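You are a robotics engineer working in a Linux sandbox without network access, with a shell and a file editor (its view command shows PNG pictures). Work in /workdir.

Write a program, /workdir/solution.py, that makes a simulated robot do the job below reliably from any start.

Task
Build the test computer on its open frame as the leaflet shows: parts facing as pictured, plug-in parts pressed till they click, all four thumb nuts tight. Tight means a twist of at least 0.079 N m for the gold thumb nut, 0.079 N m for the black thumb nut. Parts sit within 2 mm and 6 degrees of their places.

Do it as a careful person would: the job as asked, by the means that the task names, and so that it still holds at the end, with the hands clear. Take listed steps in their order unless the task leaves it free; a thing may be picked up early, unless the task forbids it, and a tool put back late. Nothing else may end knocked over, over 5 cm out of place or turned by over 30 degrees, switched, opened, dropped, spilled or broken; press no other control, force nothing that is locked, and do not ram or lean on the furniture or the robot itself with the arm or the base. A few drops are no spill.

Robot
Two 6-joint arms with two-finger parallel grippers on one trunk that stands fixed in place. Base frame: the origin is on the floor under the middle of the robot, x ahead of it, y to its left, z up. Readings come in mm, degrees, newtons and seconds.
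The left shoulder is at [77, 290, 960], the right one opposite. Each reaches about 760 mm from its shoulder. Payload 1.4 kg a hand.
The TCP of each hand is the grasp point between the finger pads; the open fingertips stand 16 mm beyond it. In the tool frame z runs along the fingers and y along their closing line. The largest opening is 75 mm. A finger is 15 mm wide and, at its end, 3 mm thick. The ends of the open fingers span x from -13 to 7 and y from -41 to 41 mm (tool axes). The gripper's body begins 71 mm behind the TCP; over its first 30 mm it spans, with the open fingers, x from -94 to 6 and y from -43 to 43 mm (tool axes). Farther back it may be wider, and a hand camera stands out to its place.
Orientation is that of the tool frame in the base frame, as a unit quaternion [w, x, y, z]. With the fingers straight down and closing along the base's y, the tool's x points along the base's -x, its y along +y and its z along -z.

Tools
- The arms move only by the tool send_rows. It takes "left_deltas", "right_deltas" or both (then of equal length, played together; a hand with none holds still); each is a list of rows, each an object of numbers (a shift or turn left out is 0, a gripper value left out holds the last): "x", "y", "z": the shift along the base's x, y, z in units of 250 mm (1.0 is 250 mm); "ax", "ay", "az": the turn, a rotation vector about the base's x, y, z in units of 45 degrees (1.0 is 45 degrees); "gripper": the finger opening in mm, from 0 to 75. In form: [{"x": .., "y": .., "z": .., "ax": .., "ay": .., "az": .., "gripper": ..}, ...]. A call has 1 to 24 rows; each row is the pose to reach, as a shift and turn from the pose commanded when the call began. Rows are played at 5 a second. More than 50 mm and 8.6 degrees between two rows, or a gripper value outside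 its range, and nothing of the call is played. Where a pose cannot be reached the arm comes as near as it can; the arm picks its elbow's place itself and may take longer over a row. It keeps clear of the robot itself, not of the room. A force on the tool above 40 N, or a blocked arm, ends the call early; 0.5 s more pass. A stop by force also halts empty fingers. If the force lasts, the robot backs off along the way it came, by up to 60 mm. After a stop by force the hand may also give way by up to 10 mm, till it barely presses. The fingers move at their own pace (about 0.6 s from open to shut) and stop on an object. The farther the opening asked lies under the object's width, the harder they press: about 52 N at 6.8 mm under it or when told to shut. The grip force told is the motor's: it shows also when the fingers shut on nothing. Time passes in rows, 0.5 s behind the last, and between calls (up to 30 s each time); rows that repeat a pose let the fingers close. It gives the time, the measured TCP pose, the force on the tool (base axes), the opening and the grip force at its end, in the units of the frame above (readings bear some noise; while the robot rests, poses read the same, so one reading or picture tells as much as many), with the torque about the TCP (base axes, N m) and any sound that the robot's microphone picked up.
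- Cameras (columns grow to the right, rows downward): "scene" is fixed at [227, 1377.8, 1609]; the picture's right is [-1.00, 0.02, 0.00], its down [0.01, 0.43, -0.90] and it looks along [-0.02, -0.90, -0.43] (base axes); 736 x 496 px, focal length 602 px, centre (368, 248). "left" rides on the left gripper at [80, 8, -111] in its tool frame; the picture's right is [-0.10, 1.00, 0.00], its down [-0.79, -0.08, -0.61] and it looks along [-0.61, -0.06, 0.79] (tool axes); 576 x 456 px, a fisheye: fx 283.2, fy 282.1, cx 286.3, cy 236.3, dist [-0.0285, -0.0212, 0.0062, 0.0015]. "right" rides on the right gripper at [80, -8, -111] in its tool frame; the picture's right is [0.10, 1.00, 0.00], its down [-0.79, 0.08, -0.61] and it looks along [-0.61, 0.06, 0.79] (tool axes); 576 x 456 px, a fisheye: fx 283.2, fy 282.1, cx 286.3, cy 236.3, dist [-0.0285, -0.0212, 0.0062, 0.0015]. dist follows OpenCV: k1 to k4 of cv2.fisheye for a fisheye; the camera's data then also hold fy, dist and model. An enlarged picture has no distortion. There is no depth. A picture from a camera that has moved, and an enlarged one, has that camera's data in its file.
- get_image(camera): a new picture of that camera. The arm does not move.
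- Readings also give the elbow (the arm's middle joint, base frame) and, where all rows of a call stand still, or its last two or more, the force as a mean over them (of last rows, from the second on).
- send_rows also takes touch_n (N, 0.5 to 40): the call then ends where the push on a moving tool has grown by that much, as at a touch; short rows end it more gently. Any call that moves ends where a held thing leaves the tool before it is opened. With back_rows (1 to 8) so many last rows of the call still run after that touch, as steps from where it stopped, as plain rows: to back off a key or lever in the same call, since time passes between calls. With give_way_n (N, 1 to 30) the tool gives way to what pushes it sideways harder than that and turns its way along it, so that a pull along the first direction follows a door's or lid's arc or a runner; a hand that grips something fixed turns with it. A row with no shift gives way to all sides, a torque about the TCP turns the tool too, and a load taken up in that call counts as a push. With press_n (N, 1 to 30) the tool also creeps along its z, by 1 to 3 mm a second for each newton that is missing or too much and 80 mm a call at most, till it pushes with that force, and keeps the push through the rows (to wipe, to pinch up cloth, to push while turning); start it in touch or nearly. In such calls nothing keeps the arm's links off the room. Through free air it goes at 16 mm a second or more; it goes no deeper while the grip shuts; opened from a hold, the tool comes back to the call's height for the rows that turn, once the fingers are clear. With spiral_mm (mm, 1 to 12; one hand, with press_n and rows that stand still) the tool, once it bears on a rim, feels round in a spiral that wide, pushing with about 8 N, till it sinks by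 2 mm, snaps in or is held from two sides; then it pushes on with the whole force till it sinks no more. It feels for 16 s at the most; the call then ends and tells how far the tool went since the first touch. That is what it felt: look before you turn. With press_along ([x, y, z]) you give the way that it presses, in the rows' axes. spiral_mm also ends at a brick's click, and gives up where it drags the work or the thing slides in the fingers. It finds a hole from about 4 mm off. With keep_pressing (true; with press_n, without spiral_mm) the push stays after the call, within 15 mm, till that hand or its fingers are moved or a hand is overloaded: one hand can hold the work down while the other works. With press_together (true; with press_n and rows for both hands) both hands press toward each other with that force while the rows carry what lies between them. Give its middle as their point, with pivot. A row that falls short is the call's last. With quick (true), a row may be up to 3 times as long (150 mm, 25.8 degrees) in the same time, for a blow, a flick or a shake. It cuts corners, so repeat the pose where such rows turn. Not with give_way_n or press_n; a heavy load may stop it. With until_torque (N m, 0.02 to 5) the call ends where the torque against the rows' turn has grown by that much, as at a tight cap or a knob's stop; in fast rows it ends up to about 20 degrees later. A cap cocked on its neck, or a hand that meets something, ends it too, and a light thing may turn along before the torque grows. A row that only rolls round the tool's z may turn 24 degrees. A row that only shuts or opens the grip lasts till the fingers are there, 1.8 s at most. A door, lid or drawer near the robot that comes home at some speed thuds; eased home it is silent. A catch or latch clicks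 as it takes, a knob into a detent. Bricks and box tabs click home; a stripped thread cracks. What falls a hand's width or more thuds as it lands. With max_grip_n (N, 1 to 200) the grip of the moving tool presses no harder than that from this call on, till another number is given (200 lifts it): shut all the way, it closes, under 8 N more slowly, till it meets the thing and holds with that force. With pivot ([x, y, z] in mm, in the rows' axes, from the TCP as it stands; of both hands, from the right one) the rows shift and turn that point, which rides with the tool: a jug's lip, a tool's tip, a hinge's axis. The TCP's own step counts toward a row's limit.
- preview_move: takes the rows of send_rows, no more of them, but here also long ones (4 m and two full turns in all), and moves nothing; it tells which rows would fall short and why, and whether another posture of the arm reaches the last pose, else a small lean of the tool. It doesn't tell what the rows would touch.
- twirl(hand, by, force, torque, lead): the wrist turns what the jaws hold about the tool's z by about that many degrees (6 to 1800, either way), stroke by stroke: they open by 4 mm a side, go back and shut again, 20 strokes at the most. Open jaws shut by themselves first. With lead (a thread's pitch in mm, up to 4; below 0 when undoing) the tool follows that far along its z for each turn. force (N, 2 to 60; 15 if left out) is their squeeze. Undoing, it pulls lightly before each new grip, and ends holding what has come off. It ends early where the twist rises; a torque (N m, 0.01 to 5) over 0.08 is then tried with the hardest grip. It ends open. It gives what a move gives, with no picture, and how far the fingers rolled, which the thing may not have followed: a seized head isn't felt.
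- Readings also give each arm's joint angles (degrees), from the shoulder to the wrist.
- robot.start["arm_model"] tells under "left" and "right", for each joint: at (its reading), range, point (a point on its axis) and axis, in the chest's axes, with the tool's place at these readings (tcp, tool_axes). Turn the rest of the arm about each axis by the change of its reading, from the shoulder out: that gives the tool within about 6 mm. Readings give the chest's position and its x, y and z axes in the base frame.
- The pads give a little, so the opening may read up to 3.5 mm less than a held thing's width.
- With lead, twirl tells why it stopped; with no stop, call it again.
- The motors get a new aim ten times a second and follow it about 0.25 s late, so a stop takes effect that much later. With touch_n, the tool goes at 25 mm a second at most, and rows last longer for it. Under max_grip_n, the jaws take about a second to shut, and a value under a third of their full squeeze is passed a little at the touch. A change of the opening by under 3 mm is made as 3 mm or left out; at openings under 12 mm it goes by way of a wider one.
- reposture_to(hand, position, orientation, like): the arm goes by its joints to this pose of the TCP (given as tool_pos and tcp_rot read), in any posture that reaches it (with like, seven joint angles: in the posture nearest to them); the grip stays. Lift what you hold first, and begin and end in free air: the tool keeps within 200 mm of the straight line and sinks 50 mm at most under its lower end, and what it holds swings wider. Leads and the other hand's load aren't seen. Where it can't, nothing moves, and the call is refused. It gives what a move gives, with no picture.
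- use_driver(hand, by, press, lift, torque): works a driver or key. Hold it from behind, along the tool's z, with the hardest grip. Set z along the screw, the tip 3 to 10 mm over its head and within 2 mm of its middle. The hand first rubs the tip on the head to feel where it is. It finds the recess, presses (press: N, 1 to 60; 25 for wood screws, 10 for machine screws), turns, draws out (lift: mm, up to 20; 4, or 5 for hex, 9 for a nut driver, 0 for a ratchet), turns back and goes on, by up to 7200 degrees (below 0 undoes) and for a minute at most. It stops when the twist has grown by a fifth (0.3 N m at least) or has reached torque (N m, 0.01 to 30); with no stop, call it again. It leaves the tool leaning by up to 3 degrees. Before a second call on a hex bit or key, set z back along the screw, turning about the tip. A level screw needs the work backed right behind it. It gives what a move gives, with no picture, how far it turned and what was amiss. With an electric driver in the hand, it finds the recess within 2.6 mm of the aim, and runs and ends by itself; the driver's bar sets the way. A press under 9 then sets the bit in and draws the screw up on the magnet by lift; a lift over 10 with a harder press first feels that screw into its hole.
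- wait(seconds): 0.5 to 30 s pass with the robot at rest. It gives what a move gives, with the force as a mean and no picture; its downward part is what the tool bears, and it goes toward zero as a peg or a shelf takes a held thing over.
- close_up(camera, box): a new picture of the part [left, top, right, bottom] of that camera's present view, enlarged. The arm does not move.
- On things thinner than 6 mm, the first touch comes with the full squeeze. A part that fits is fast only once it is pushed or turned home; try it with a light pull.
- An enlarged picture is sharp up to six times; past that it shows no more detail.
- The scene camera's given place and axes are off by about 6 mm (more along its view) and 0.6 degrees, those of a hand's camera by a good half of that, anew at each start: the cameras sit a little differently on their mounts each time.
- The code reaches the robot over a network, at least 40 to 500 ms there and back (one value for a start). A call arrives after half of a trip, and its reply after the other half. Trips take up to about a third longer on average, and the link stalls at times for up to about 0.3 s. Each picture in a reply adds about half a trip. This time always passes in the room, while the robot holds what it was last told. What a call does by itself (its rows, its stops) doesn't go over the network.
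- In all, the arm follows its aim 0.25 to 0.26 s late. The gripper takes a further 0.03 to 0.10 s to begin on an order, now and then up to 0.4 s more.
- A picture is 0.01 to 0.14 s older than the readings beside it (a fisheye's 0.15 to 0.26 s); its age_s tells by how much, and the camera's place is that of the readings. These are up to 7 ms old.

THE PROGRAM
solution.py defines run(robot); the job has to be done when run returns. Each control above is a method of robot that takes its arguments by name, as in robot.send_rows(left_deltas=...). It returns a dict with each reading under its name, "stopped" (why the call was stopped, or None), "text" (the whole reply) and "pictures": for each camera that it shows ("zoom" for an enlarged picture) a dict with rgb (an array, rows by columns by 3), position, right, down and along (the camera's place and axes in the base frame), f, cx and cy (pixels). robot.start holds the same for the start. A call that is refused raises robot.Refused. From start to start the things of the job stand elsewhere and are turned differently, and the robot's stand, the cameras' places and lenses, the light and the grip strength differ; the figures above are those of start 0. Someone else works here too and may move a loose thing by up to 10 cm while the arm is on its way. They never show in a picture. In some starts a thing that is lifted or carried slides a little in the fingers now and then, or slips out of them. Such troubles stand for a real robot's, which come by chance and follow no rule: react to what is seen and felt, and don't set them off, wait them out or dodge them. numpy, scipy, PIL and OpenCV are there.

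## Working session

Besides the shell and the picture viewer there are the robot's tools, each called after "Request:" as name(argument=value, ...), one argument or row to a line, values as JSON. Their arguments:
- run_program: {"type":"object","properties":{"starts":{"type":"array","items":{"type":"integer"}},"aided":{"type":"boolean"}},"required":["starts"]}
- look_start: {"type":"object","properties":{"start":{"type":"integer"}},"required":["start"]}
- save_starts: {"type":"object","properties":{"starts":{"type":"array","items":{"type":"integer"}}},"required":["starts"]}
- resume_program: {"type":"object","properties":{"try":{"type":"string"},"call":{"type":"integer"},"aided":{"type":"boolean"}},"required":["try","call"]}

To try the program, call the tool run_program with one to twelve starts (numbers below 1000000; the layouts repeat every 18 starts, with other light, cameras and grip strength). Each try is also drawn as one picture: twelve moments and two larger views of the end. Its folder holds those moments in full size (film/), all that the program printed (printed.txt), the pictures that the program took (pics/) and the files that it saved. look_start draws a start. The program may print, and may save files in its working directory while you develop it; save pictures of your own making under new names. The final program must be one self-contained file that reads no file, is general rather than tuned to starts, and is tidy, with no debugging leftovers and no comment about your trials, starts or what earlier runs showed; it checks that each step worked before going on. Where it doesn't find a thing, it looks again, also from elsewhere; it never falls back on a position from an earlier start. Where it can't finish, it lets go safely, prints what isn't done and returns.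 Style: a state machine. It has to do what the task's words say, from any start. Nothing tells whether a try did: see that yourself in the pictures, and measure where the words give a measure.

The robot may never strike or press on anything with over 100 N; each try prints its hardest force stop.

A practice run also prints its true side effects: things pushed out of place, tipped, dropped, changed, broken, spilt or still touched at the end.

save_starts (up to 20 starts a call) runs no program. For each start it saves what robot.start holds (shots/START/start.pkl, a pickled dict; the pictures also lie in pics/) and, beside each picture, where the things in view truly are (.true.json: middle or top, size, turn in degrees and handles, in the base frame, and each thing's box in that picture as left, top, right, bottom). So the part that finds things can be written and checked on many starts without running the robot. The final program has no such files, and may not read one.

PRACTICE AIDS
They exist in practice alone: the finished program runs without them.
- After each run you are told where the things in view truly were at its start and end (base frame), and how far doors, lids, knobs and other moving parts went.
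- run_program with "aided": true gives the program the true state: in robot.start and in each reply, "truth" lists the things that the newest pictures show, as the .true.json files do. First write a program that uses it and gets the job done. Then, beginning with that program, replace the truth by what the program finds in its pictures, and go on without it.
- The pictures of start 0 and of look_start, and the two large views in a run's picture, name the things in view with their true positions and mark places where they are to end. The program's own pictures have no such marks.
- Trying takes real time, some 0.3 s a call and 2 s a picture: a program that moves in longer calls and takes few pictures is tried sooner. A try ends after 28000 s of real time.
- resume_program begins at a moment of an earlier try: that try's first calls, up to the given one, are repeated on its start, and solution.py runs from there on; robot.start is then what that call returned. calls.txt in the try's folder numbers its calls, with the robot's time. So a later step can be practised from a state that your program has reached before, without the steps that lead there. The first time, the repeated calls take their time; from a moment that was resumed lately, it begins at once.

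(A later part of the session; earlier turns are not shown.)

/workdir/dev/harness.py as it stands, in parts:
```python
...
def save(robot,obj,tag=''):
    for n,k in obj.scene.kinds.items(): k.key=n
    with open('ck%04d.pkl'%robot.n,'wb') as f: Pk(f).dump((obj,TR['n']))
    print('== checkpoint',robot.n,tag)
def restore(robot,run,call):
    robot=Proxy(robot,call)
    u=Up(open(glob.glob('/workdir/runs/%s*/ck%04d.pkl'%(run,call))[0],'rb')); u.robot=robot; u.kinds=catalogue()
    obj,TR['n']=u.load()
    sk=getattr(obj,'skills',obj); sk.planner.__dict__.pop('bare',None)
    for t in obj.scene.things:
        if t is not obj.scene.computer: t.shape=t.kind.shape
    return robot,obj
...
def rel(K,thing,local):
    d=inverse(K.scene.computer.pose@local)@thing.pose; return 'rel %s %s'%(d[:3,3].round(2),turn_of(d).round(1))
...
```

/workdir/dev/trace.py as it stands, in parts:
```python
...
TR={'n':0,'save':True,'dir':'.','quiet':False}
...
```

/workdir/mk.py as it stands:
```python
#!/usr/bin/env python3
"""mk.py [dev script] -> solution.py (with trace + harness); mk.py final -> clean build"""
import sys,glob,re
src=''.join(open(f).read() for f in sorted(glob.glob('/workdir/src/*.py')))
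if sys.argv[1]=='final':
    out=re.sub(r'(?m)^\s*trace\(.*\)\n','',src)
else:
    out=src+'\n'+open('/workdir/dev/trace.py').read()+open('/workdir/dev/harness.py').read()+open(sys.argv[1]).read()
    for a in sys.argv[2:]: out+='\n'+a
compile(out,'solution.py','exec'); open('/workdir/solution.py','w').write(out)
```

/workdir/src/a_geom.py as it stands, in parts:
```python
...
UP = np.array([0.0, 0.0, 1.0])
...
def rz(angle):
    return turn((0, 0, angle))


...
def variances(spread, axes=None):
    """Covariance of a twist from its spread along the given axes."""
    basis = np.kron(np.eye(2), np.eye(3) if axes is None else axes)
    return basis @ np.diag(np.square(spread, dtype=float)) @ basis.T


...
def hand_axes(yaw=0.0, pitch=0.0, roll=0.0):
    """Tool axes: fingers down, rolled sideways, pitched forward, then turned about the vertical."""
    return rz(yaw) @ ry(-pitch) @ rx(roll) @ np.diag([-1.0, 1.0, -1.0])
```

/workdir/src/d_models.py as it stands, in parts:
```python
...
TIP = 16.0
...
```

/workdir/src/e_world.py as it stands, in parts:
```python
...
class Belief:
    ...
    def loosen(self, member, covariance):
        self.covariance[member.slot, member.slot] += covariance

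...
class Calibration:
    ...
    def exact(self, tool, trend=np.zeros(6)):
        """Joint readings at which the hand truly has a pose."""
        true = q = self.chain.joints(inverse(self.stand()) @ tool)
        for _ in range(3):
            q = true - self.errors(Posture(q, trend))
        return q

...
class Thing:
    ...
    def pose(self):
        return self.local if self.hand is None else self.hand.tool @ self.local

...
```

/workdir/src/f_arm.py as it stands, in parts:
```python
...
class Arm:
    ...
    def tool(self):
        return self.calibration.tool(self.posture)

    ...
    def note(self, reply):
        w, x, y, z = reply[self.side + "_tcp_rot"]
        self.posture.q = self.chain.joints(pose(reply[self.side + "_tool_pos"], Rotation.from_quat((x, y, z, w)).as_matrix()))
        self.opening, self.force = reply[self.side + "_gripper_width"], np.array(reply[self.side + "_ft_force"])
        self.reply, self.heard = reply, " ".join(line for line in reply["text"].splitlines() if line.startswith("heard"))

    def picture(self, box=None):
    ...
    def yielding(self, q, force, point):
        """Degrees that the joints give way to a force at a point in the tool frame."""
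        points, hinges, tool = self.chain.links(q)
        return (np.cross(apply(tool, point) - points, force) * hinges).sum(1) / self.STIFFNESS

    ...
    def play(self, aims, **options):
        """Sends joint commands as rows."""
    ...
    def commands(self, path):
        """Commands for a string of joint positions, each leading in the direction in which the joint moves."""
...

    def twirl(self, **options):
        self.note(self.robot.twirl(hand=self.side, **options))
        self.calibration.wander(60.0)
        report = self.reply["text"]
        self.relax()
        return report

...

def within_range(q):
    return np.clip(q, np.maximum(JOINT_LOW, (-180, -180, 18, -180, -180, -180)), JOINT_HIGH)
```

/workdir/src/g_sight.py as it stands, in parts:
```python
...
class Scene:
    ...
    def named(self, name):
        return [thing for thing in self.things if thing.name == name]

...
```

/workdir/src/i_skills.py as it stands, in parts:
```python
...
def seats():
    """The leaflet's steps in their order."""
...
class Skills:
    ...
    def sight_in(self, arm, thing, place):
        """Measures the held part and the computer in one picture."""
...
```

Request:
resume_program(
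  try="029_start10",
  call=134,
)

```text
start 10: the program ran to its end; ended at 389 s after 15 calls; force stops 0; side effects: none; picture: runs/030_start10/film.png
truly, at the start (base frame, mm): open test frame middle [507.0, 146.0, 756.0], turned -88.0 degrees; bare mainboard middle [515.0, 395.0, 776.0], turned -90.0 degrees; desktop processor middle [365.0, 455.0, 758.0], turned -90.0 degrees; contact frame middle [365.0, 360.0, 759.0], turned -90.0 degrees; gold thumb nut middle [434.0, 0.0, 747.0], turned -12.0 degrees; black thumb nut middle [321.0, 263.0, 747.0], turned -99.0 degrees; purple memory module middle [349.0, -110.0, 760.0], turned -90.0 degrees; gold thumb nut middle [364.0, 230.0, 747.0], turned -158.0 degrees; black thumb nut middle [362.0, 23.0, 747.0], turned 85.0 degrees; purple memory module middle [390.0, -110.0, 760.0], turned -90.0 degrees; chipset heat sink middle [312.0, 23.0, 749.0], turned -159.0 degrees; start button module middle [341.0, 128.0, 748.0], turned -52.0 degrees; plug-in power module middle [370.0, -227.0, 763.0], turned -90.0 degrees; tower cooler middle [577.0, -315.0, 767.0], turned 15.0 degrees; cooler fan middle [507.0, -39.0, 784.0], turned -54.0 degrees; slim graphics card middle [515.0, -230.0, 783.0], turned -90.0 degrees
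truly, at the end (base frame, mm): open test frame middle [507.0, 146.0, 756.0], turned -88.0 degrees; bare mainboard middle [507.0, 166.0, 777.0], turned -88.0 degrees; desktop processor middle [365.0, 455.0, 758.0], turned -90.0 degrees; contact frame middle [365.0, 360.0, 759.0], turned -90.0 degrees; gold thumb nut middle [434.0, 0.0, 747.0], turned -12.0 degrees; black thumb nut middle [321.0, 263.0, 747.0], turned -99.0 degrees; purple memory module middle [349.0, -110.0, 760.0], turned -90.0 degrees; gold thumb nut middle [426.0, 241.0, 771.0], turned -118.0 degrees; black thumb nut middle [362.0, 23.0, 747.0], turned 85.0 degrees; purple memory module middle [390.0, -110.0, 760.0], turned -90.0 degrees; chipset heat sink middle [312.0, 23.0, 749.0], turned -159.0 degrees; start button module middle [341.0, 128.0, 748.0], turned -52.0 degrees; plug-in power module middle [370.0, -227.0, 763.0], turned -90.0 degrees; tower cooler middle [577.0, -315.0, 767.0], turned 15.0 degrees; cooler fan middle [507.0, -39.0, 784.0], turned -54.0 degrees; slim graphics card middle [515.0, -230.0, 783.0], turned -90.0 degrees
076 meas frame         ok  q0.63 s0.59 c0.68 n426 su0.9 tw[ 0.7 -0.3 -0.  -0.1 -0.1  0.1] @[469.4 100.6 740.2]
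077 meas gold nut      ok  q0.75 s0.73 c0.76 n322 su1.2 tw[-0.7 -0.2  1.  -0.2  0.4  0.5] @[386.4 195.7 767.7]
rel [-0.65  0.28  3.86] [-0.1  0.3  0.4]
[-1.6 -0.1 27.8]
== checkpoint 140 
['t: 242.8', 'left_tool_pos: [426.6, 238.8, 787.1]', 'left_ft_force: [0.8, 0.6, -0.5]', 'left_mean force: [0.18, -0.16, 0.18]', 'left_moment: [0.03, 0.0, -0.03]', 'left_gripper_width: 22.1', 'left_gripper_force: 0.0', 'left_joint angles: [16.7, 35.2, 0.0, 105.0, 41.9, 91.0, -92.2]', 'fingers rolled: 720.0', 'strokes: 5'] 38.20594620704651
[-1.5 -0.8 23.5]
078 meas frame         ok  q0.62 s0.54 c0.71 n335 su2.4 tw[ 0.7  1.8  0.4  0.3 -0.   0.1] @[469.9 102.8 740.7]
079 meas gold nut      ok  q0.66 s0.67 c0.66 n318 su1.6 tw[ 0.2  0.  -1.4  0.4 -0.8 -0. ] @[387.4 196.  765.7]
rel [-0.39  0.34  2.71] [ 0.  -0.3  0.4]
['t: 321.3', 'left_tool_pos: [427.5, 238.0, 792.6]', 'left_ft_force: [0.9, -0.5, -0.5]', 'left_mean force: [0.4, 0.1, 0.17]', 'left_moment: [-0.01, 0.03, 0.01]', 'left_gripper_width: 74.9', 'left_gripper_force: 0.0', 'left_joint angles: [16.2, 34.1, 0.0, 104.8, 42.2, 89.6, -91.0]', 'fingers rolled: 377.0', 'strokes: 4'] 56.15935206413269
[-0.8 -1.9 28.9]
080 meas frame         ok  q0.64 s0.56 c0.74 n459 su0.9 tw[ 0.   0.1  0.3 -0.   0.1 -0. ] @[469.1 100.9 740.5]
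081 meas gold nut      ok  q0.71 s0.67 c0.75 n364 su0.8 tw[ 0.2  0.4  0.3  0.1 -0.4 -0.1] @[387.5 196.5 766.2]
rel [-0.29  0.37  2.38] [ 0.1 -0.6  0.3]
['t: 388.4', 'left_tool_pos: [425.3, 237.1, 792.0]', 'left_ft_force: [0.0, 0.2, -1.0]', 'left_mean force: [0.05, -0.11, 0.45]', 'left_moment: [-0.01, 0.0, 0.01]', 'left_gripper_width: 74.9', 'left_gripper_force: 0.1', 'left_joint angles: [16.5, 34.0, 0.0, 105.3, 41.5, 89.9, -88.1]', 'fingers rolled: 540.0', 'strokes: 4'] 67.35818648338318
[-3.  -2.4 28.4]
082 meas frame         ok  q0.64 s0.56 c0.73 n464 su0.5 tw[ 0.2  0.   0.2 -0.   0.   0. ] @[469.3 100.7 740.5]
083 meas gold nut      ok  q0.73 s0.73 c0.74 n318 su1.0 tw[-0.1  0.1 -0.9  0.3  0.4  0.2] @[387.2 196.1 764.7]
rel [-0.39  0.4   1.44] [ 0.2 -0.4  0.5]
```

```bash
cd /workdir && python3 - <<'E'
p='src/f_arm.py'; s=open(p).read()
a=s.index('    def twirl(self'); b=s.index('def within_range')
s=s[:a]+'''    def spin(self, tool, angle, step, force=np.zeros(3)):
        """Turns the hand from a pose about the vertical through its grasp point, by so many degrees a row."""
        count = math.ceil(abs(angle) / step)
        shares = np.r_[0.5, np.arange(1.5, count + 1), count + 1] / (count + 1)
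        path = [self.calibration.exact(pose(tool[:3, 3], rz(angle * share) @ tool[:3, :3])) for share in shares]
        aims = [aim + self.yielding(q, force, np.zeros(3)) for aim, q in zip(self.commands(path), path)]
        self.play([*aims, aims[-1]], quick=step > 8)
        self.goal = path[-1]

    def grip(self, opening, squeeze=200.0):
        rows = [{"gripper": float(np.clip(opening, 0, 75))}] * 2
        self.note(self.robot.send_rows(**{self.side + "_deltas": rows}, max_grip_n=float(squeeze)))


'''+s[b:]
s=s.replace('''np.array(reply[self.side + "_ft_force"])
''','''np.array(reply[self.side + "_ft_force"])
        self.moment = np.array(reply[self.side + "_moment"])
''')
open(p,'w').write(s)
E
cat > dev/y4.py <<'E'
def run(robot):
    robot,K=restore(robot,'030_start10',140); S=K.scene; A,B=S.arms; thing=min(S.named('gold nut'),key=lambda t:-t.pose[2,3]); SE=seats(); seat=SE[1]
    local=seat.local; P=lambda: S.computer.pose@local; TR['quiet']=True
    def centre(q6,h):
        p=P()[:3,3]; az=math.degrees(math.atan2(p[1]-300,p[0]-60))
        return pose(p+UP*(h+TIP),hand_axes(az+q6))
    def state(): return '%s q6 %.1f lag %.2f M %.2f F %s w %.1f g %.1f %s'%((A.tool[:3,3]-P()[:3,3]-UP*TIP).round(1),A.posture.q[5],A.aim[5]-A.posture.q[5],A.moment[2],A.force,A.opening,A.reply['left_gripper_force'],A.heard)
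    A.spin(centre(90,9),10,15); t0=time.time()
    for k in range(13):
        A.grip(0,12); a=state(); A.spin(centre(100,8.5),-200,15); print(k,a[:22],'|',state())
        if abs(A.aim[5]-A.posture.q[5])>0.9: break
        A.grip(21); A.spin(centre(-100,8.5),200,20)
    print(time.time()-t0, A.reply['t']); save(robot,K)
    A.grip(21); S.belief.loosen(thing,variances((.1,.1,3,.1,.1,1))); K.sight_in(A,thing,P()); print(rel(K,thing,local))
    A.spin(centre(-100,8.5),200,20); q6=100
    for g in (8,12,18,25,35,200):
        A.grip(0,g); A.spin(centre(q6,8.5),-25,4); q6-=25; print(g,state()); A.note(robot.wait(seconds=1)); print('   ',state()); A.grip(21)
E
./mk.py dev/y4.py
```

```text
(no output)
```

Request:
resume_program(
  try="030_start10",
  call=140,
)

```text
start 10: the program crashed; ended at 334 s after 56 calls; force stops 0; side effects: none; picture: runs/031_start10/film.png
truly, at the start (base frame, mm): open test frame middle [507.0, 146.0, 756.0], turned -88.0 degrees; bare mainboard middle [515.0, 395.0, 776.0], turned -90.0 degrees; desktop processor middle [365.0, 455.0, 758.0], turned -90.0 degrees; contact frame middle [365.0, 360.0, 759.0], turned -90.0 degrees; gold thumb nut middle [434.0, 0.0, 747.0], turned -12.0 degrees; black thumb nut middle [321.0, 263.0, 747.0], turned -99.0 degrees; purple memory module middle [349.0, -110.0, 760.0], turned -90.0 degrees; gold thumb nut middle [364.0, 230.0, 747.0], turned -158.0 degrees; black thumb nut middle [362.0, 23.0, 747.0], turned 85.0 degrees; purple memory module middle [390.0, -110.0, 760.0], turned -90.0 degrees; chipset heat sink middle [312.0, 23.0, 749.0], turned -159.0 degrees; start button module middle [341.0, 128.0, 748.0], turned -52.0 degrees; plug-in power module middle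 [370.0, -227.0, 763.0], turned -90.0 degrees; tower cooler middle [577.0, -315.0, 767.0], turned 15.0 degrees; cooler fan middle [507.0, -39.0, 784.0], turned -54.0 degrees; slim graphics card middle [515.0, -230.0, 783.0], turned -90.0 degrees
truly, at the end (base frame, mm): open test frame middle [507.0, 146.0, 756.0], turned -88.0 degrees; bare mainboard middle [507.0, 166.0, 777.0], turned -88.0 degrees; desktop processor middle [365.0, 455.0, 758.0], turned -90.0 degrees; contact frame middle [365.0, 360.0, 759.0], turned -90.0 degrees; gold thumb nut middle [434.0, 0.0, 747.0], turned -12.0 degrees; black thumb nut middle [321.0, 263.0, 747.0], turned -99.0 degrees; purple memory module middle [349.0, -110.0, 760.0], turned -90.0 degrees; gold thumb nut middle [426.0, 241.0, 770.0], turned -160.0 degrees; black thumb nut middle [362.0, 23.0, 747.0], turned 85.0 degrees; purple memory module middle [390.0, -110.0, 760.0], turned -90.0 degrees; chipset heat sink middle [312.0, 23.0, 749.0], turned -159.0 degrees; start button module middle [341.0, 128.0, 748.0], turned -52.0 degrees; plug-in power module middle [370.0, -227.0, 763.0], turned -90.0 degrees; tower cooler middle [577.0, -315.0, 767.0], turned 15.0 degrees; cooler fan middle [507.0, -39.0, 784.0], turned -54.0 degrees; slim graphics card middle [515.0, -230.0, 783.0], turned -90.0 degrees
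0 [-0.2  0.1  8.8] q6 83 | [0.2 0.7 8. ] q6 -103.6 lag -0.45 M 0.00 F [ 0.8 -0.9  0.4] w 13.3 g 8.9 
1 [-0.1 -0.8  8.6] q6 83 | [0.9 0.8 8.2] q6 -103.8 lag -0.27 M -0.03 F [ 0.5  0.7 -0.1] w 13.5 g 14.6 
2 [-0.3 -0.9  8.2] q6 83 | [0.7 1.4 8.1] q6 -103.7 lag -0.42 M 0.00 F [0.8 0.1 0.8] w 13.3 g 14.8 
3 [-0.3 -1.8  8.2] q6 83 | [0.8 1.4 8.1] q6 -103.9 lag -0.20 M -0.01 F [ 1.   0.1 -0.3] w 13.3 g 15.3 
4 [-0.1 -1.6  8.7] q6 83 | [0.9 1.5 8.1] q6 -103.6 lag -0.53 M 0.06 F [ 0.  -0.7 -0.2] w 13.5 g 15.0 
5 [-0.2 -1.   9.1] q6 83 | [0.8 1.6 8.5] q6 -103.9 lag -0.18 M 0.04 F [-0.2 -0.7  0. ] w 13.3 g 15.0 
6 [ 0.  -2.1  9. ] q6 83 | [1.3 1.5 8.7] q6 -103.5 lag -0.56 M 0.02 F [0.6 0.1 0.4] w 13.3 g 14.9 
7 [-0.1 -1.4  9.6] q6 83 | [0.6 1.3 9. ] q6 -103.8 lag -0.26 M 0.01 F [ 0.3 -0.4 -0.1] w 13.3 g 13.6 
8 [-0.4 -1.8  8.3] q6 83 | [0.9 0.9 8.1] q6 -103.6 lag -0.54 M 0.03 F [0.1 0.3 0.5] w 13.3 g 14.4 
9 [-0.3 -1.7  8.5] q6 83 | [0.9 1.  8.4] q6 -103.7 lag -0.38 M -0.03 F [ 0.1 -0.2  1.3] w 13.3 g 13.5 
10 [ 0.  -0.6  8.4] q6 83 | [0.6 0.3 8.6] q6 -103.5 lag -0.59 M 0.01 F [ 1.  -0.2 -0.5] w 13.3 g 9.1 
11 [-0.2 -1.4  9.8] q6 83 | [0.7 1.2 8.8] q6 -103.5 lag -0.63 M 0.02 F [ 1.3  0.1 -0.2] w 13.3 g 8.7 
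12 [-0.4 -0.8  8.1] q6 83 | [0.1 0.3 8.4] q6 -103.4 lag -0.74 M 0.05 F [-0.2 -0.1  0.2] w 13.3 g 8.1 
171.03241157531738 332.4
== checkpoint 193 
rel [-0.29  0.24 -0.15] [-0.2 -0.2  0.8]
Traceback (most recent call last):
  File "solution.py", line 2261, in run
    A.spin(centre(-100,8.5),200,20); q6=100
    ~~~~~~^^^^^^^^^^^^^^^^^^^^^^^^^
  File "solution.py", line 1301, in spin
    self.play([*aims, aims[-1]], quick=step > 8)
    ~~~~~~~~~^^^^^^^^^^^^^^^^^^^^^^^^^^^^^^^^^^^
  File "solution.py", line 1216, in play
    self.note(self.robot.send_rows(**{self.side + "_deltas": rows}, **options))
              ~~~~~~~~~~~~~~~~~~~~^^^^^^^^^^^^^^^^^^^^^^^^^^^^^^^^^^^^^^^^^^^^
  File "solution.py", line 2209, in g
    s.n+=1; r=f(**k); s.last=r
              ~^^^^^
Refused: row 1 steps farther than a row can; nothing moved
```

```bash
cd /workdir && wc -l src/*.py dev/*.py | tail -60
```

```text
   143 src/a_geom.py
    68 src/b_kin.py
   480 src/c_vision.py
   209 src/d_models.py
    83 src/d_parts.py
   160 src/e_world.py
   167 src/f_arm.py
   277 src/g_sight.py
   359 src/h_plan.py
   235 src/i_skills.py
    26 dev/base0.py
    75 dev/base1.py
    30 dev/cal1.py
    40 dev/cal2.py
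    28 dev/fake.py
    83 dev/fitmodel.py
    45 dev/harness.py
    36 dev/kin.py
    28 dev/layouts.py
    47 dev/m_board.py
    29 dev/m_cpu.py
    25 dev/m_finger.py
    25 dev/m_frame.py
    19 dev/m_small.py
    60 dev/m_trayb.py
    49 dev/raw.py
    17 dev/t_bench.py
    34 dev/tools.py
    19 dev/trace.py
    56 dev/x1.py
    31 dev/x2.py
    28 dev/x3.py
    15 dev/x4.py
     6 dev/y1.py
    11 dev/y2.py
    23 dev/y3.py
    17 dev/y4.py
  3083 total
```

```bash
cd /workdir && cat src/a_geom.py src/b_kin.py src/d_parts.py src/e_world.py
```

```text
import copy
import functools
import itertools
import math

import cv2
import numpy as np
from scipy.spatial import ConvexHull
from scipy.spatial.transform import Rotation

# ------------------------------------------------------------------ geometry
# Poses are 4x4 matrices, lengths are millimetres and angles are degrees.

UP = np.array([0.0, 0.0, 1.0])


def turn(vector):
    """Rotation matrix of a rotation vector."""
    return cv2.Rodrigues(np.radians(np.asarray(vector, float)))[0]


def turn_of(matrix):
    """Rotation vector of a rotation matrix or pose."""
    return Rotation.from_matrix(matrix[:3, :3]).as_rotvec(degrees=True)


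def rx(angle):
    return turn((angle, 0, 0))


def ry(angle):
    return turn((0, angle, 0))


def rz(angle):
    return turn((0, 0, angle))


def pose(place=(0, 0, 0), axes=None):
    result = np.eye(4)
    result[:3, 3] = place
    if axes is not None:
        result[:3, :3] = axes
    return result


def inverse(frame):
    return pose(-frame[:3, :3].T @ frame[:3, 3], frame[:3, :3].T)


def apply(frame, points):
    return np.asarray(points, float) @ frame[:3, :3].T + frame[:3, 3]


def shifted(frame, shift):
    """The pose moved along the outer axes."""
    return pose(frame[:3, 3] + shift, frame[:3, :3])


def raised(frame, height):
    return shifted(frame, UP * height)


def turned_about(frame, point, axes):
    """The pose turned about a point, both given in the outer axes."""
    return pose(point + axes @ (frame[:3, 3] - point), axes @ frame[:3, :3])


def placed(frames, points):
    """The same points under many poses."""
    return points @ np.swapaxes(frames[..., :3, :3], -1, -2) + frames[..., None, :3, 3]


def twisted(frame, middle, twists):
    """The pose after one or many twists: a shift and a turn about a middle, in the outer axes."""
    axes = Rotation.from_rotvec(twists[..., 3:], degrees=True).as_matrix()
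    result = np.tile(np.eye(4), twists.shape[:-1] + (1, 1))
    result[..., :3, :3] = axes @ frame[:3, :3]
    result[..., :3, 3] = middle + twists[..., :3] + axes @ (frame[:3, 3] - middle)
    return result


def lever(frame, point):
    """Turns a twist in a frame's own axes about its origin into one in the outer axes about a point."""
    axes = frame[:3, :3]
    result = np.kron(np.eye(2), axes)
    result[:3, 3:] = np.radians(np.cross(axes.T, point - frame[:3, 3])).T
    return result


def variances(spread, axes=None):
    """Covariance of a twist from its spread along the given axes."""
    basis = np.kron(np.eye(2), np.eye(3) if axes is None else axes)
    return basis @ np.diag(np.square(spread, dtype=float)) @ basis.T


def spaced(points, order, distance, count):
    """Indices of the first points in an order that keep a distance from each other."""
    chosen = []
    for index in order:
        if not chosen or np.linalg.norm(points[chosen] - points[index], axis=1).min() > distance:
            chosen.append(index)
            if len(chosen) == count:
                break
    return chosen


def blend(first, second, share):
    swing = turn_of(second[:3, :3] @ first[:3, :3].T)
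    return pose(first[:3, 3] + share * (second[:3, 3] - first[:3, 3]), turn(share * swing) @ first[:3, :3])


def gap(first, second):
    """Distance and angle between two poses."""
    return norm(first[:3, 3] - second[:3, 3]), norm(turn_of(first[:3, :3] @ second[:3, :3].T))


def heading(frame):
    return math.degrees(math.atan2(frame[1, 0], frame[0, 0]))


def lean(frame):
    """Angle between a pose's z axis and the vertical."""
    return math.degrees(math.acos(np.clip(frame[2, 2], -1, 1)))


def wrap(angle, period=360.0):
    return (angle + period / 2) % period - period / 2


def norm(vector):
    return float(np.linalg.norm(vector))


def unit(vectors):
    vectors = np.asarray(vectors, float)
    return vectors / (np.linalg.norm(vectors, axis=-1, keepdims=True) + 1e-12)


def hand_axes(yaw=0.0, pitch=0.0, roll=0.0):
    """Tool axes: fingers down, rolled sideways, pitched forward, then turned about the vertical."""
    return rz(yaw) @ ry(-pitch) @ rx(roll) @ np.diag([-1.0, 1.0, -1.0])


# ---------------------------------------------------------------- kinematics

JOINT_LOW = np.array([-100.0, -88.0, 2.0, -88.0, 12.0, -118.0])
JOINT_HIGH = np.array([100.0, 118.0, 165.0, 88.0, 168.0, 118.0])
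UPPER_ARM = 264.0
FOREARM = np.array([245.0, 0.0, 60.0])
WRIST_LINK = 74.0
WRIST_TO_TCP = np.array([44.0, 0.0, 166.3])
FLANGE = np.array([[0.0, 0.0, 1.0], [0.0, 1.0, 0.0], [-1.0, 0.0, 0.0]])


class Chain:
    """Forward and inverse kinematics of one arm."""

    def __init__(self, side):
        self.mirror = 1.0 if side == "left" else -1.0
        self.base = np.array([60.0, 300.0 * self.mirror, 960.0])

    def links(self, q):
        """Points and axes of the six joints, and the tool's pose."""
        m = self.mirror
        swing = rz(-m * q[0])
        shoulder = self.base + swing[:, 0] * 20.0
        elbow = shoulder + swing @ ry(q[1])[:, 2] * UPPER_ARM
        knuckle = elbow + swing @ ry(q[1] + q[2] - 90) @ FOREARM
        link = swing @ ry(q[1] + q[2] + q[3] - 90)
        wrist = knuckle + link[:, 0] * WRIST_LINK
        axes = link @ rz(m * (q[4] - 90)) @ rx(-m * q[5]) @ FLANGE
        points = np.array([self.base, shoulder, elbow, knuckle, wrist, wrist])
        side = swing[:, 1]
        hinges = np.array([-m * UP, side, side, side, m * link[:, 2], -m * axes[:, 2]])
        return points, hinges, pose(wrist + axes @ WRIST_TO_TCP, axes)

    def tool(self, q):
        return self.links(q)[2]

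    def jacobian(self, q):
        """Shift (mm) and turn (degrees) of the tool for one degree at each joint."""
        points, hinges, tool = self.links(q)
        return np.vstack([np.radians(np.cross(hinges, tool[:3, 3] - points)).T, hinges.T])

    def joints(self, tools):
        """Joint angles for one or many tool poses, with the elbow up. Too far a pose gives an overstretched elbow."""
        m = self.mirror
        axes = tools[..., :3, :3]
        wrist = tools[..., :3, 3] - axes @ WRIST_TO_TCP - self.base
        azimuth = np.arctan2(wrist[..., 1], wrist[..., 0])
        cos, sin = np.cos(azimuth)[..., None], np.sin(azimuth)[..., None]
        rows = axes @ FLANGE.T
        forward, side = cos * rows[..., 0, :] + sin * rows[..., 1, :], cos * rows[..., 1, :] - sin * rows[..., 0, :]
        pitch = np.arctan2(-rows[..., 2, 0], forward[..., 0])
        bend = np.arcsin(np.clip(side[..., 0], -1, 1))
        roll = np.arctan2(-side[..., 2], side[..., 1])
        ahead = np.hypot(wrist[..., 0], wrist[..., 1]) - 20.0 - WRIST_LINK * np.cos(pitch)
        above = wrist[..., 2] + WRIST_LINK * np.sin(pitch)
        reach, fore = np.hypot(ahead, above), math.hypot(FOREARM[0], FOREARM[2])
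        inner = np.arccos(np.clip((UPPER_ARM ** 2 + reach ** 2 - fore ** 2) / (2 * UPPER_ARM * reach), -1, 1))
        crook = np.arccos(np.clip((reach ** 2 - UPPER_ARM ** 2 - fore ** 2) / (2 * UPPER_ARM * fore), -1, 1))
        second = np.arctan2(ahead, above) - inner
        third = crook + math.atan2(FOREARM[2], FOREARM[0]) - np.maximum(reach / (UPPER_ARM + fore) - 1, 0)
        fourth = wrap(pitch + np.pi / 2 - second - third, 2 * np.pi)
        return np.degrees(np.stack([-m * azimuth, second, third, fourth, np.pi / 2 + m * bend, -m * roll], -1))


def leeway(q):
    """Degrees left before a joint ends or the elbow is stretched; negative where out of reach."""
    return np.minimum(np.minimum(q - JOINT_LOW, JOINT_HIGH - q).min(-1), (q[..., 2] - 19.0) / 2)


# --------------------------------------------------------------------- kinds

class Pinch:
    """Two opposite faces for the fingers: their middle, the direction across them and their measures."""

    def __init__(self, middle, across, width, length, height, bites=(7.0, 13.0, 22.0)):
        self.middle, self.across, self.width = np.array(middle, float), np.array(across, float), width
        self.size, self.bites = np.array([length, height], float), bites


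class Kind:
    """A sort of thing: its shape, its telling colour, its weight in newtons and how often it repeats round z."""

    def __init__(self, shape, mark, weight, pinches=(), repeats=1, centre=None):
        self.shape, self.mark, self.weight = shape, np.array(mark, float), weight
        self.pinches, self.repeats = pinches, repeats
        self.centre = shape.middle if centre is None else np.array(centre, float)
        self.rests = self.find_rests()
        marked = [solid for solid in shape.solids if np.abs(solid.colour - self.mark).max() < 25]
        largest = max(marked, key=lambda solid: ConvexHull(solid.corners).area)
        self.mark_at = largest.corners.mean(0) if len(marked) < 4 else shape.middle
        self.patch = min(sum(ConvexHull(solid.corners).area for solid in marked) / 4, 1.5 * shape.radius ** 2)

    def skin(self):
        """Points on its outside, for checking that it is carried clear."""
        hull = ConvexHull(self.shape.corners)
        sides = self.shape.corners[np.vstack([hull.simplices[:, :2], hull.simplices[:, 1:], hull.simplices[:, ::2]])]
        points = np.vstack([self.shape.corners[hull.vertices], points_along(sides, 6.0)[0]])
        return points[spaced(points, range(len(points)), 9.0, 400)]

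    def find_rests(self):
        """The poses in which it lies firmly on a level top, upright ones first."""
        hull = ConvexHull(self.shape.corners)
        rests, seen = [], []
        for plane in sorted(hull.equations, key=lambda plane: plane[2]):
            down = plane[:3]
            key = np.r_[down[2], math.hypot(*down[:2]) * np.exp(1j * self.repeats * math.atan2(down[1], down[0]))]
            if any(np.abs(key - other).max() < 0.1 for other in seen):
                continue
            hinge = np.cross(down, -UP) if abs(down[2]) < 0.9999 else np.array([1.0, 0.0, 0.0])
            rest = pose(axes=turn(unit(hinge) * math.degrees(math.acos(np.clip(-down[2], -1, 1)))))
            centre, corners = apply(rest, self.centre), apply(rest, self.shape.corners)
            floor = corners[:, 2].min()
            foot = cv2.convexHull(corners[corners[:, 2] < floor + 0.1, :2].astype(np.float32))
            if cv2.pointPolygonTest(foot, tuple(centre[:2]), True) > 0.09 * (centre[2] - floor):
                seen.append(key)
                rests.append(shifted(rest, (-centre[0], -centre[1], -floor)))
        return rests


ALONG_X, ALONG_Y = (1, 0, 0), (0, 1, 0)


def square_pinches(width, zs):
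    return [Pinch((0, 0, sum(zs) / 2), across, width, width, zs[1] - zs[0]) for across in (ALONG_X, ALONG_Y)]


def nut_kind(colour):
    pinches = [Pinch((0, 0, 6.8), rz(angle)[:, 0], 13.5, 13.5, 13.5, (7.0, 10.0)) for angle in range(0, 180, 15)]
    return Kind(nut_model(colour), colour, 0.1, pinches, 16)


def catalogue():
    return {
        "frame": Kind(frame_model(), (60, 61, 61), 24.0),
        "mainboard": Kind(board_model(), GREEN, 3.4, [Pinch((-53.5, 0, 3.5), ALONG_X, 27.3, 50, 7, (6.0,))], centre=(15, 0, 5)),
        "gold nut": nut_kind(GOLD),
        "black nut": nut_kind(BLACK),
        "processor": Kind(processor_model(), SILVER, 0.3, [Pinch((0, 0, 2.3), ALONG_X, 40, 26, 4.7, (6.0,))]),
        "contact frame": Kind(contact_frame_model(), RED, 0.3, [Pinch((0, 0, 3.5), ALONG_X, 54, 50, 7, (6.0, 8.0))], 2),
        "heat sink": Kind(heat_sink_model(), (34, 57, 96), 0.1, square_pinches(20, (0, 17.9)), 4, (0, 0, 7)),
        "power module": Kind(power_model(), (175, 148, 50), 0.3, [Pinch((-8, 0.2, 24), ALONG_Y, 8.1, 30, 25)]),
        "memory": Kind(memory_model(), (94, 72, 140), 0.3, [Pinch((0, 0, 20), ALONG_X, 7, 129, 24)]),
        "cooler": Kind(cooler_model(), COPPER, 2.5, [Pinch((0, 0, 70.6), ALONG_X, 35.8, 79.8, 70.3),
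                                                     Pinch((0, 0, 6.5), ALONG_Y, 37, 37, 13)], centre=(-3, 0, 52)),
        "fan": Kind(fan_model(), (46, 48, 48), 0.8, [Pinch((0, 0, 0), ALONG_X, 25, 80, 80)]),
        "button": Kind(button_model(), BLACK, 0.1, square_pinches(16, (0.8, 17.1)), 4),
        "drive": Kind(drive_model(), (70, 126, 130), 0.6, [Pinch((0, 0, 50), ALONG_Y, 7, 70, 100)]),
        "card": Kind(card_model(), (128, 60, 62), 1.5, [Pinch((-11, 7.5, 41), ALONG_Y, 16.7, 109, 50)]),
    }


# ------------------------------------------------------- what is known, and how well

class Belief:
    """A Kalman filter over the arms' calibration and the poses of all things."""

    def __init__(self):
        self.covariance = np.zeros((0, 0))
        self.members = []

    def enrol(self, member, covariance):
        size = len(self.covariance)
        member.slot = slice(size, size + len(covariance))
        self.covariance = np.pad(self.covariance, (0, len(covariance)))
        self.members.append(member)
        self.reset(member, covariance)

    def reset(self, member, covariance):
        self.covariance[member.slot] = self.covariance[:, member.slot] = 0.0
        self.covariance[member.slot, member.slot] = covariance

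    def loosen(self, member, covariance):
        self.covariance[member.slot, member.slot] += covariance

    def rows(self, member, block):
        result = np.zeros((len(block), len(self.covariance)))
        result[:, member.slot] = block
        return result

    def doubt(self, rows):
        return rows @ self.covariance @ rows.T

    def learn(self, rows, prior, value, posterior):
        """Takes in what has been learnt of a quantity: its prior covariance, its value and its new covariance."""
        gain = np.linalg.solve(prior, rows @ self.covariance).T
        change = gain @ value
        for member in self.members:
            member.correct(change[member.slot])
        self.covariance -= gain @ (prior - posterior) @ gain.T
        self.covariance = (self.covariance + self.covariance.T) / 2

    def tie(self, rows, covariance):
        """Takes in that a quantity is as expected, to within a covariance."""
        prior = self.doubt(rows) + covariance
        self.learn(rows, prior, np.zeros(len(rows)), np.zeros_like(prior))


class Posture:
    """Joint readings and the direction in which each joint moved last."""

    def __init__(self, q, trend):
        self.q, self.trend = np.array(q, float), np.array(trend, float)


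class Calibration:
    """Where a hand and its camera truly are for given joint readings."""

    STAND, JOINTS, DRIFT, MOUNT = slice(0, 6), slice(6, 36), slice(30, 36), slice(36, 42)
    WANDER = np.array([0.07, 0.1, 0.12, 0.25, 0.2, 0.2])
    SPREAD = np.concatenate([(1.0, 1.0, 2.0, 0.15, 0.15, 0.15), (0.5, 0.8, 1.5, 3.0, 1.8, 2.0),
                             (0.2, 0.4, 0.3, 0.6, 1.2, 0.3), (0.01, 0.6, 1.0, 3.0, 5.0, 12.0),
                             (0.08, 0.05, 0.03, 0.05, 0.06, 0.05), WANDER, (3.0, 3.0, 3.5, 0.35, 0.35, 0.5)])
    USUAL = np.array([0.0, 30.0, 80.0, 50.0, 90.0, 0.0])

    def __init__(self, chain, mount, belief):
        self.chain, self.mount, self.belief = chain, mount, belief
        self.values = np.zeros(len(self.SPREAD))
        belief.enrol(self, np.diag(self.SPREAD ** 2))

    def correct(self, change):
        self.values = self.values + change

    def terms(self, posture):
        """Each joint's error is made of an offset, a scale error, sag, backlash and a slow drift."""
        points, hinges, tool = self.chain.links(posture.q)
        weight = (np.cross(UP, apply(tool, (-35.0, 0.0, -95.0)) - points) * hinges).sum(1) / 300
        return np.hstack([np.eye(6), np.diag((posture.q - self.USUAL) / 50), np.diag(weight),
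                          np.diag(posture.trend), np.eye(6)])

    def stand(self):
        return twisted(np.eye(4), self.chain.base, self.values[self.STAND])

    def errors(self, posture):
        return self.terms(posture) @ self.values[self.JOINTS]

    def tool(self, posture):
        return self.stand() @ self.chain.tool(posture.q + self.errors(posture))

    def eye(self, posture):
        return self.tool(posture) @ twisted(self.mount, self.mount[:3, 3], self.values[self.MOUNT])

    def tool_rows(self, posture, point):
        """How the hand's twist about a point depends on the filter's state."""
        points, hinges, _ = self.chain.links(posture.q + self.errors(posture))
        points, hinges = apply(self.stand(), points), hinges @ self.stand()[:3, :3].T
        block = np.zeros((6, len(self.values)))
        block[:, self.STAND] = lever(pose(points[0]), point)
        block[:, self.JOINTS] = np.vstack([np.radians(np.cross(hinges, point - points)).T, hinges.T]) @ self.terms(posture)
        return self.belief.rows(self, block)

    def eye_rows(self, posture, point):
        rows = self.tool_rows(posture, point)
        rows[:, self.slot][:, self.MOUNT] = lever(pose(self.eye(posture)[:3, 3], self.tool(posture)[:3, :3]), point)
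        return rows

    def wander(self, distance):
        """Lets the drift forget itself over a distance (degrees) that the joints have moved."""
        keep = math.exp(-distance / 60.0)
        index = np.arange(self.slot.start, self.slot.stop)[self.DRIFT]
        covariance = self.belief.covariance
        covariance[index] *= keep
        covariance[:, index] *= keep
        covariance[index, index] += (1 - keep ** 2) * self.WANDER ** 2
        self.values[self.DRIFT] *= keep

    def exact(self, tool, trend=np.zeros(6)):
        """Joint readings at which the hand truly has a pose."""
        true = q = self.chain.joints(inverse(self.stand()) @ tool)
        for _ in range(3):
            q = true - self.errors(Posture(q, trend))
        return q

    def leeway(self, tools):
        """Degrees of room that the joints have at many true poses."""
        true = self.chain.joints(inverse(self.stand()) @ tools)
        offsets, scales = self.values[self.JOINTS].reshape(5, 6)[:2]
        return np.minimum(leeway(true - offsets - scales * (true - self.USUAL) / 50), 2.0 * (true[..., 2] - 14.5))


class Thing:
    """A thing on the bench or in a hand. Its pose is kept in the world, or in the tool frame while it is held."""

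    def __init__(self, name, kind, belief):
        self.name, self.kind, self.shape, self.belief = name, kind, kind.shape, belief
        self.local, self.hand, self.width, self.seen = None, None, 0.0, False
        belief.enrol(self, np.zeros((6, 6)))

    @property
    def pose(self):
        return self.local if self.hand is None else self.hand.tool @ self.local

    @property
    def middle(self):
        return apply(self.pose, self.shape.middle)

    def put(self, local, covariance, hand=None):
        self.local, self.hand = local, hand
        self.belief.reset(self, covariance)

    def correct(self, change):
        if self.local is not None:
            self.local = twisted(self.local, apply(self.local, self.shape.middle), change)

    def rows(self, point):
        """How the thing's twist about a point depends on the filter's state."""
        if self.hand is None:
            return self.belief.rows(self, lever(pose(self.middle), point))
        own = self.belief.rows(self, lever(pose(self.middle, self.hand.tool[:3, :3]), point))
        return own + self.hand.calibration.tool_rows(self.hand.posture, point)
```

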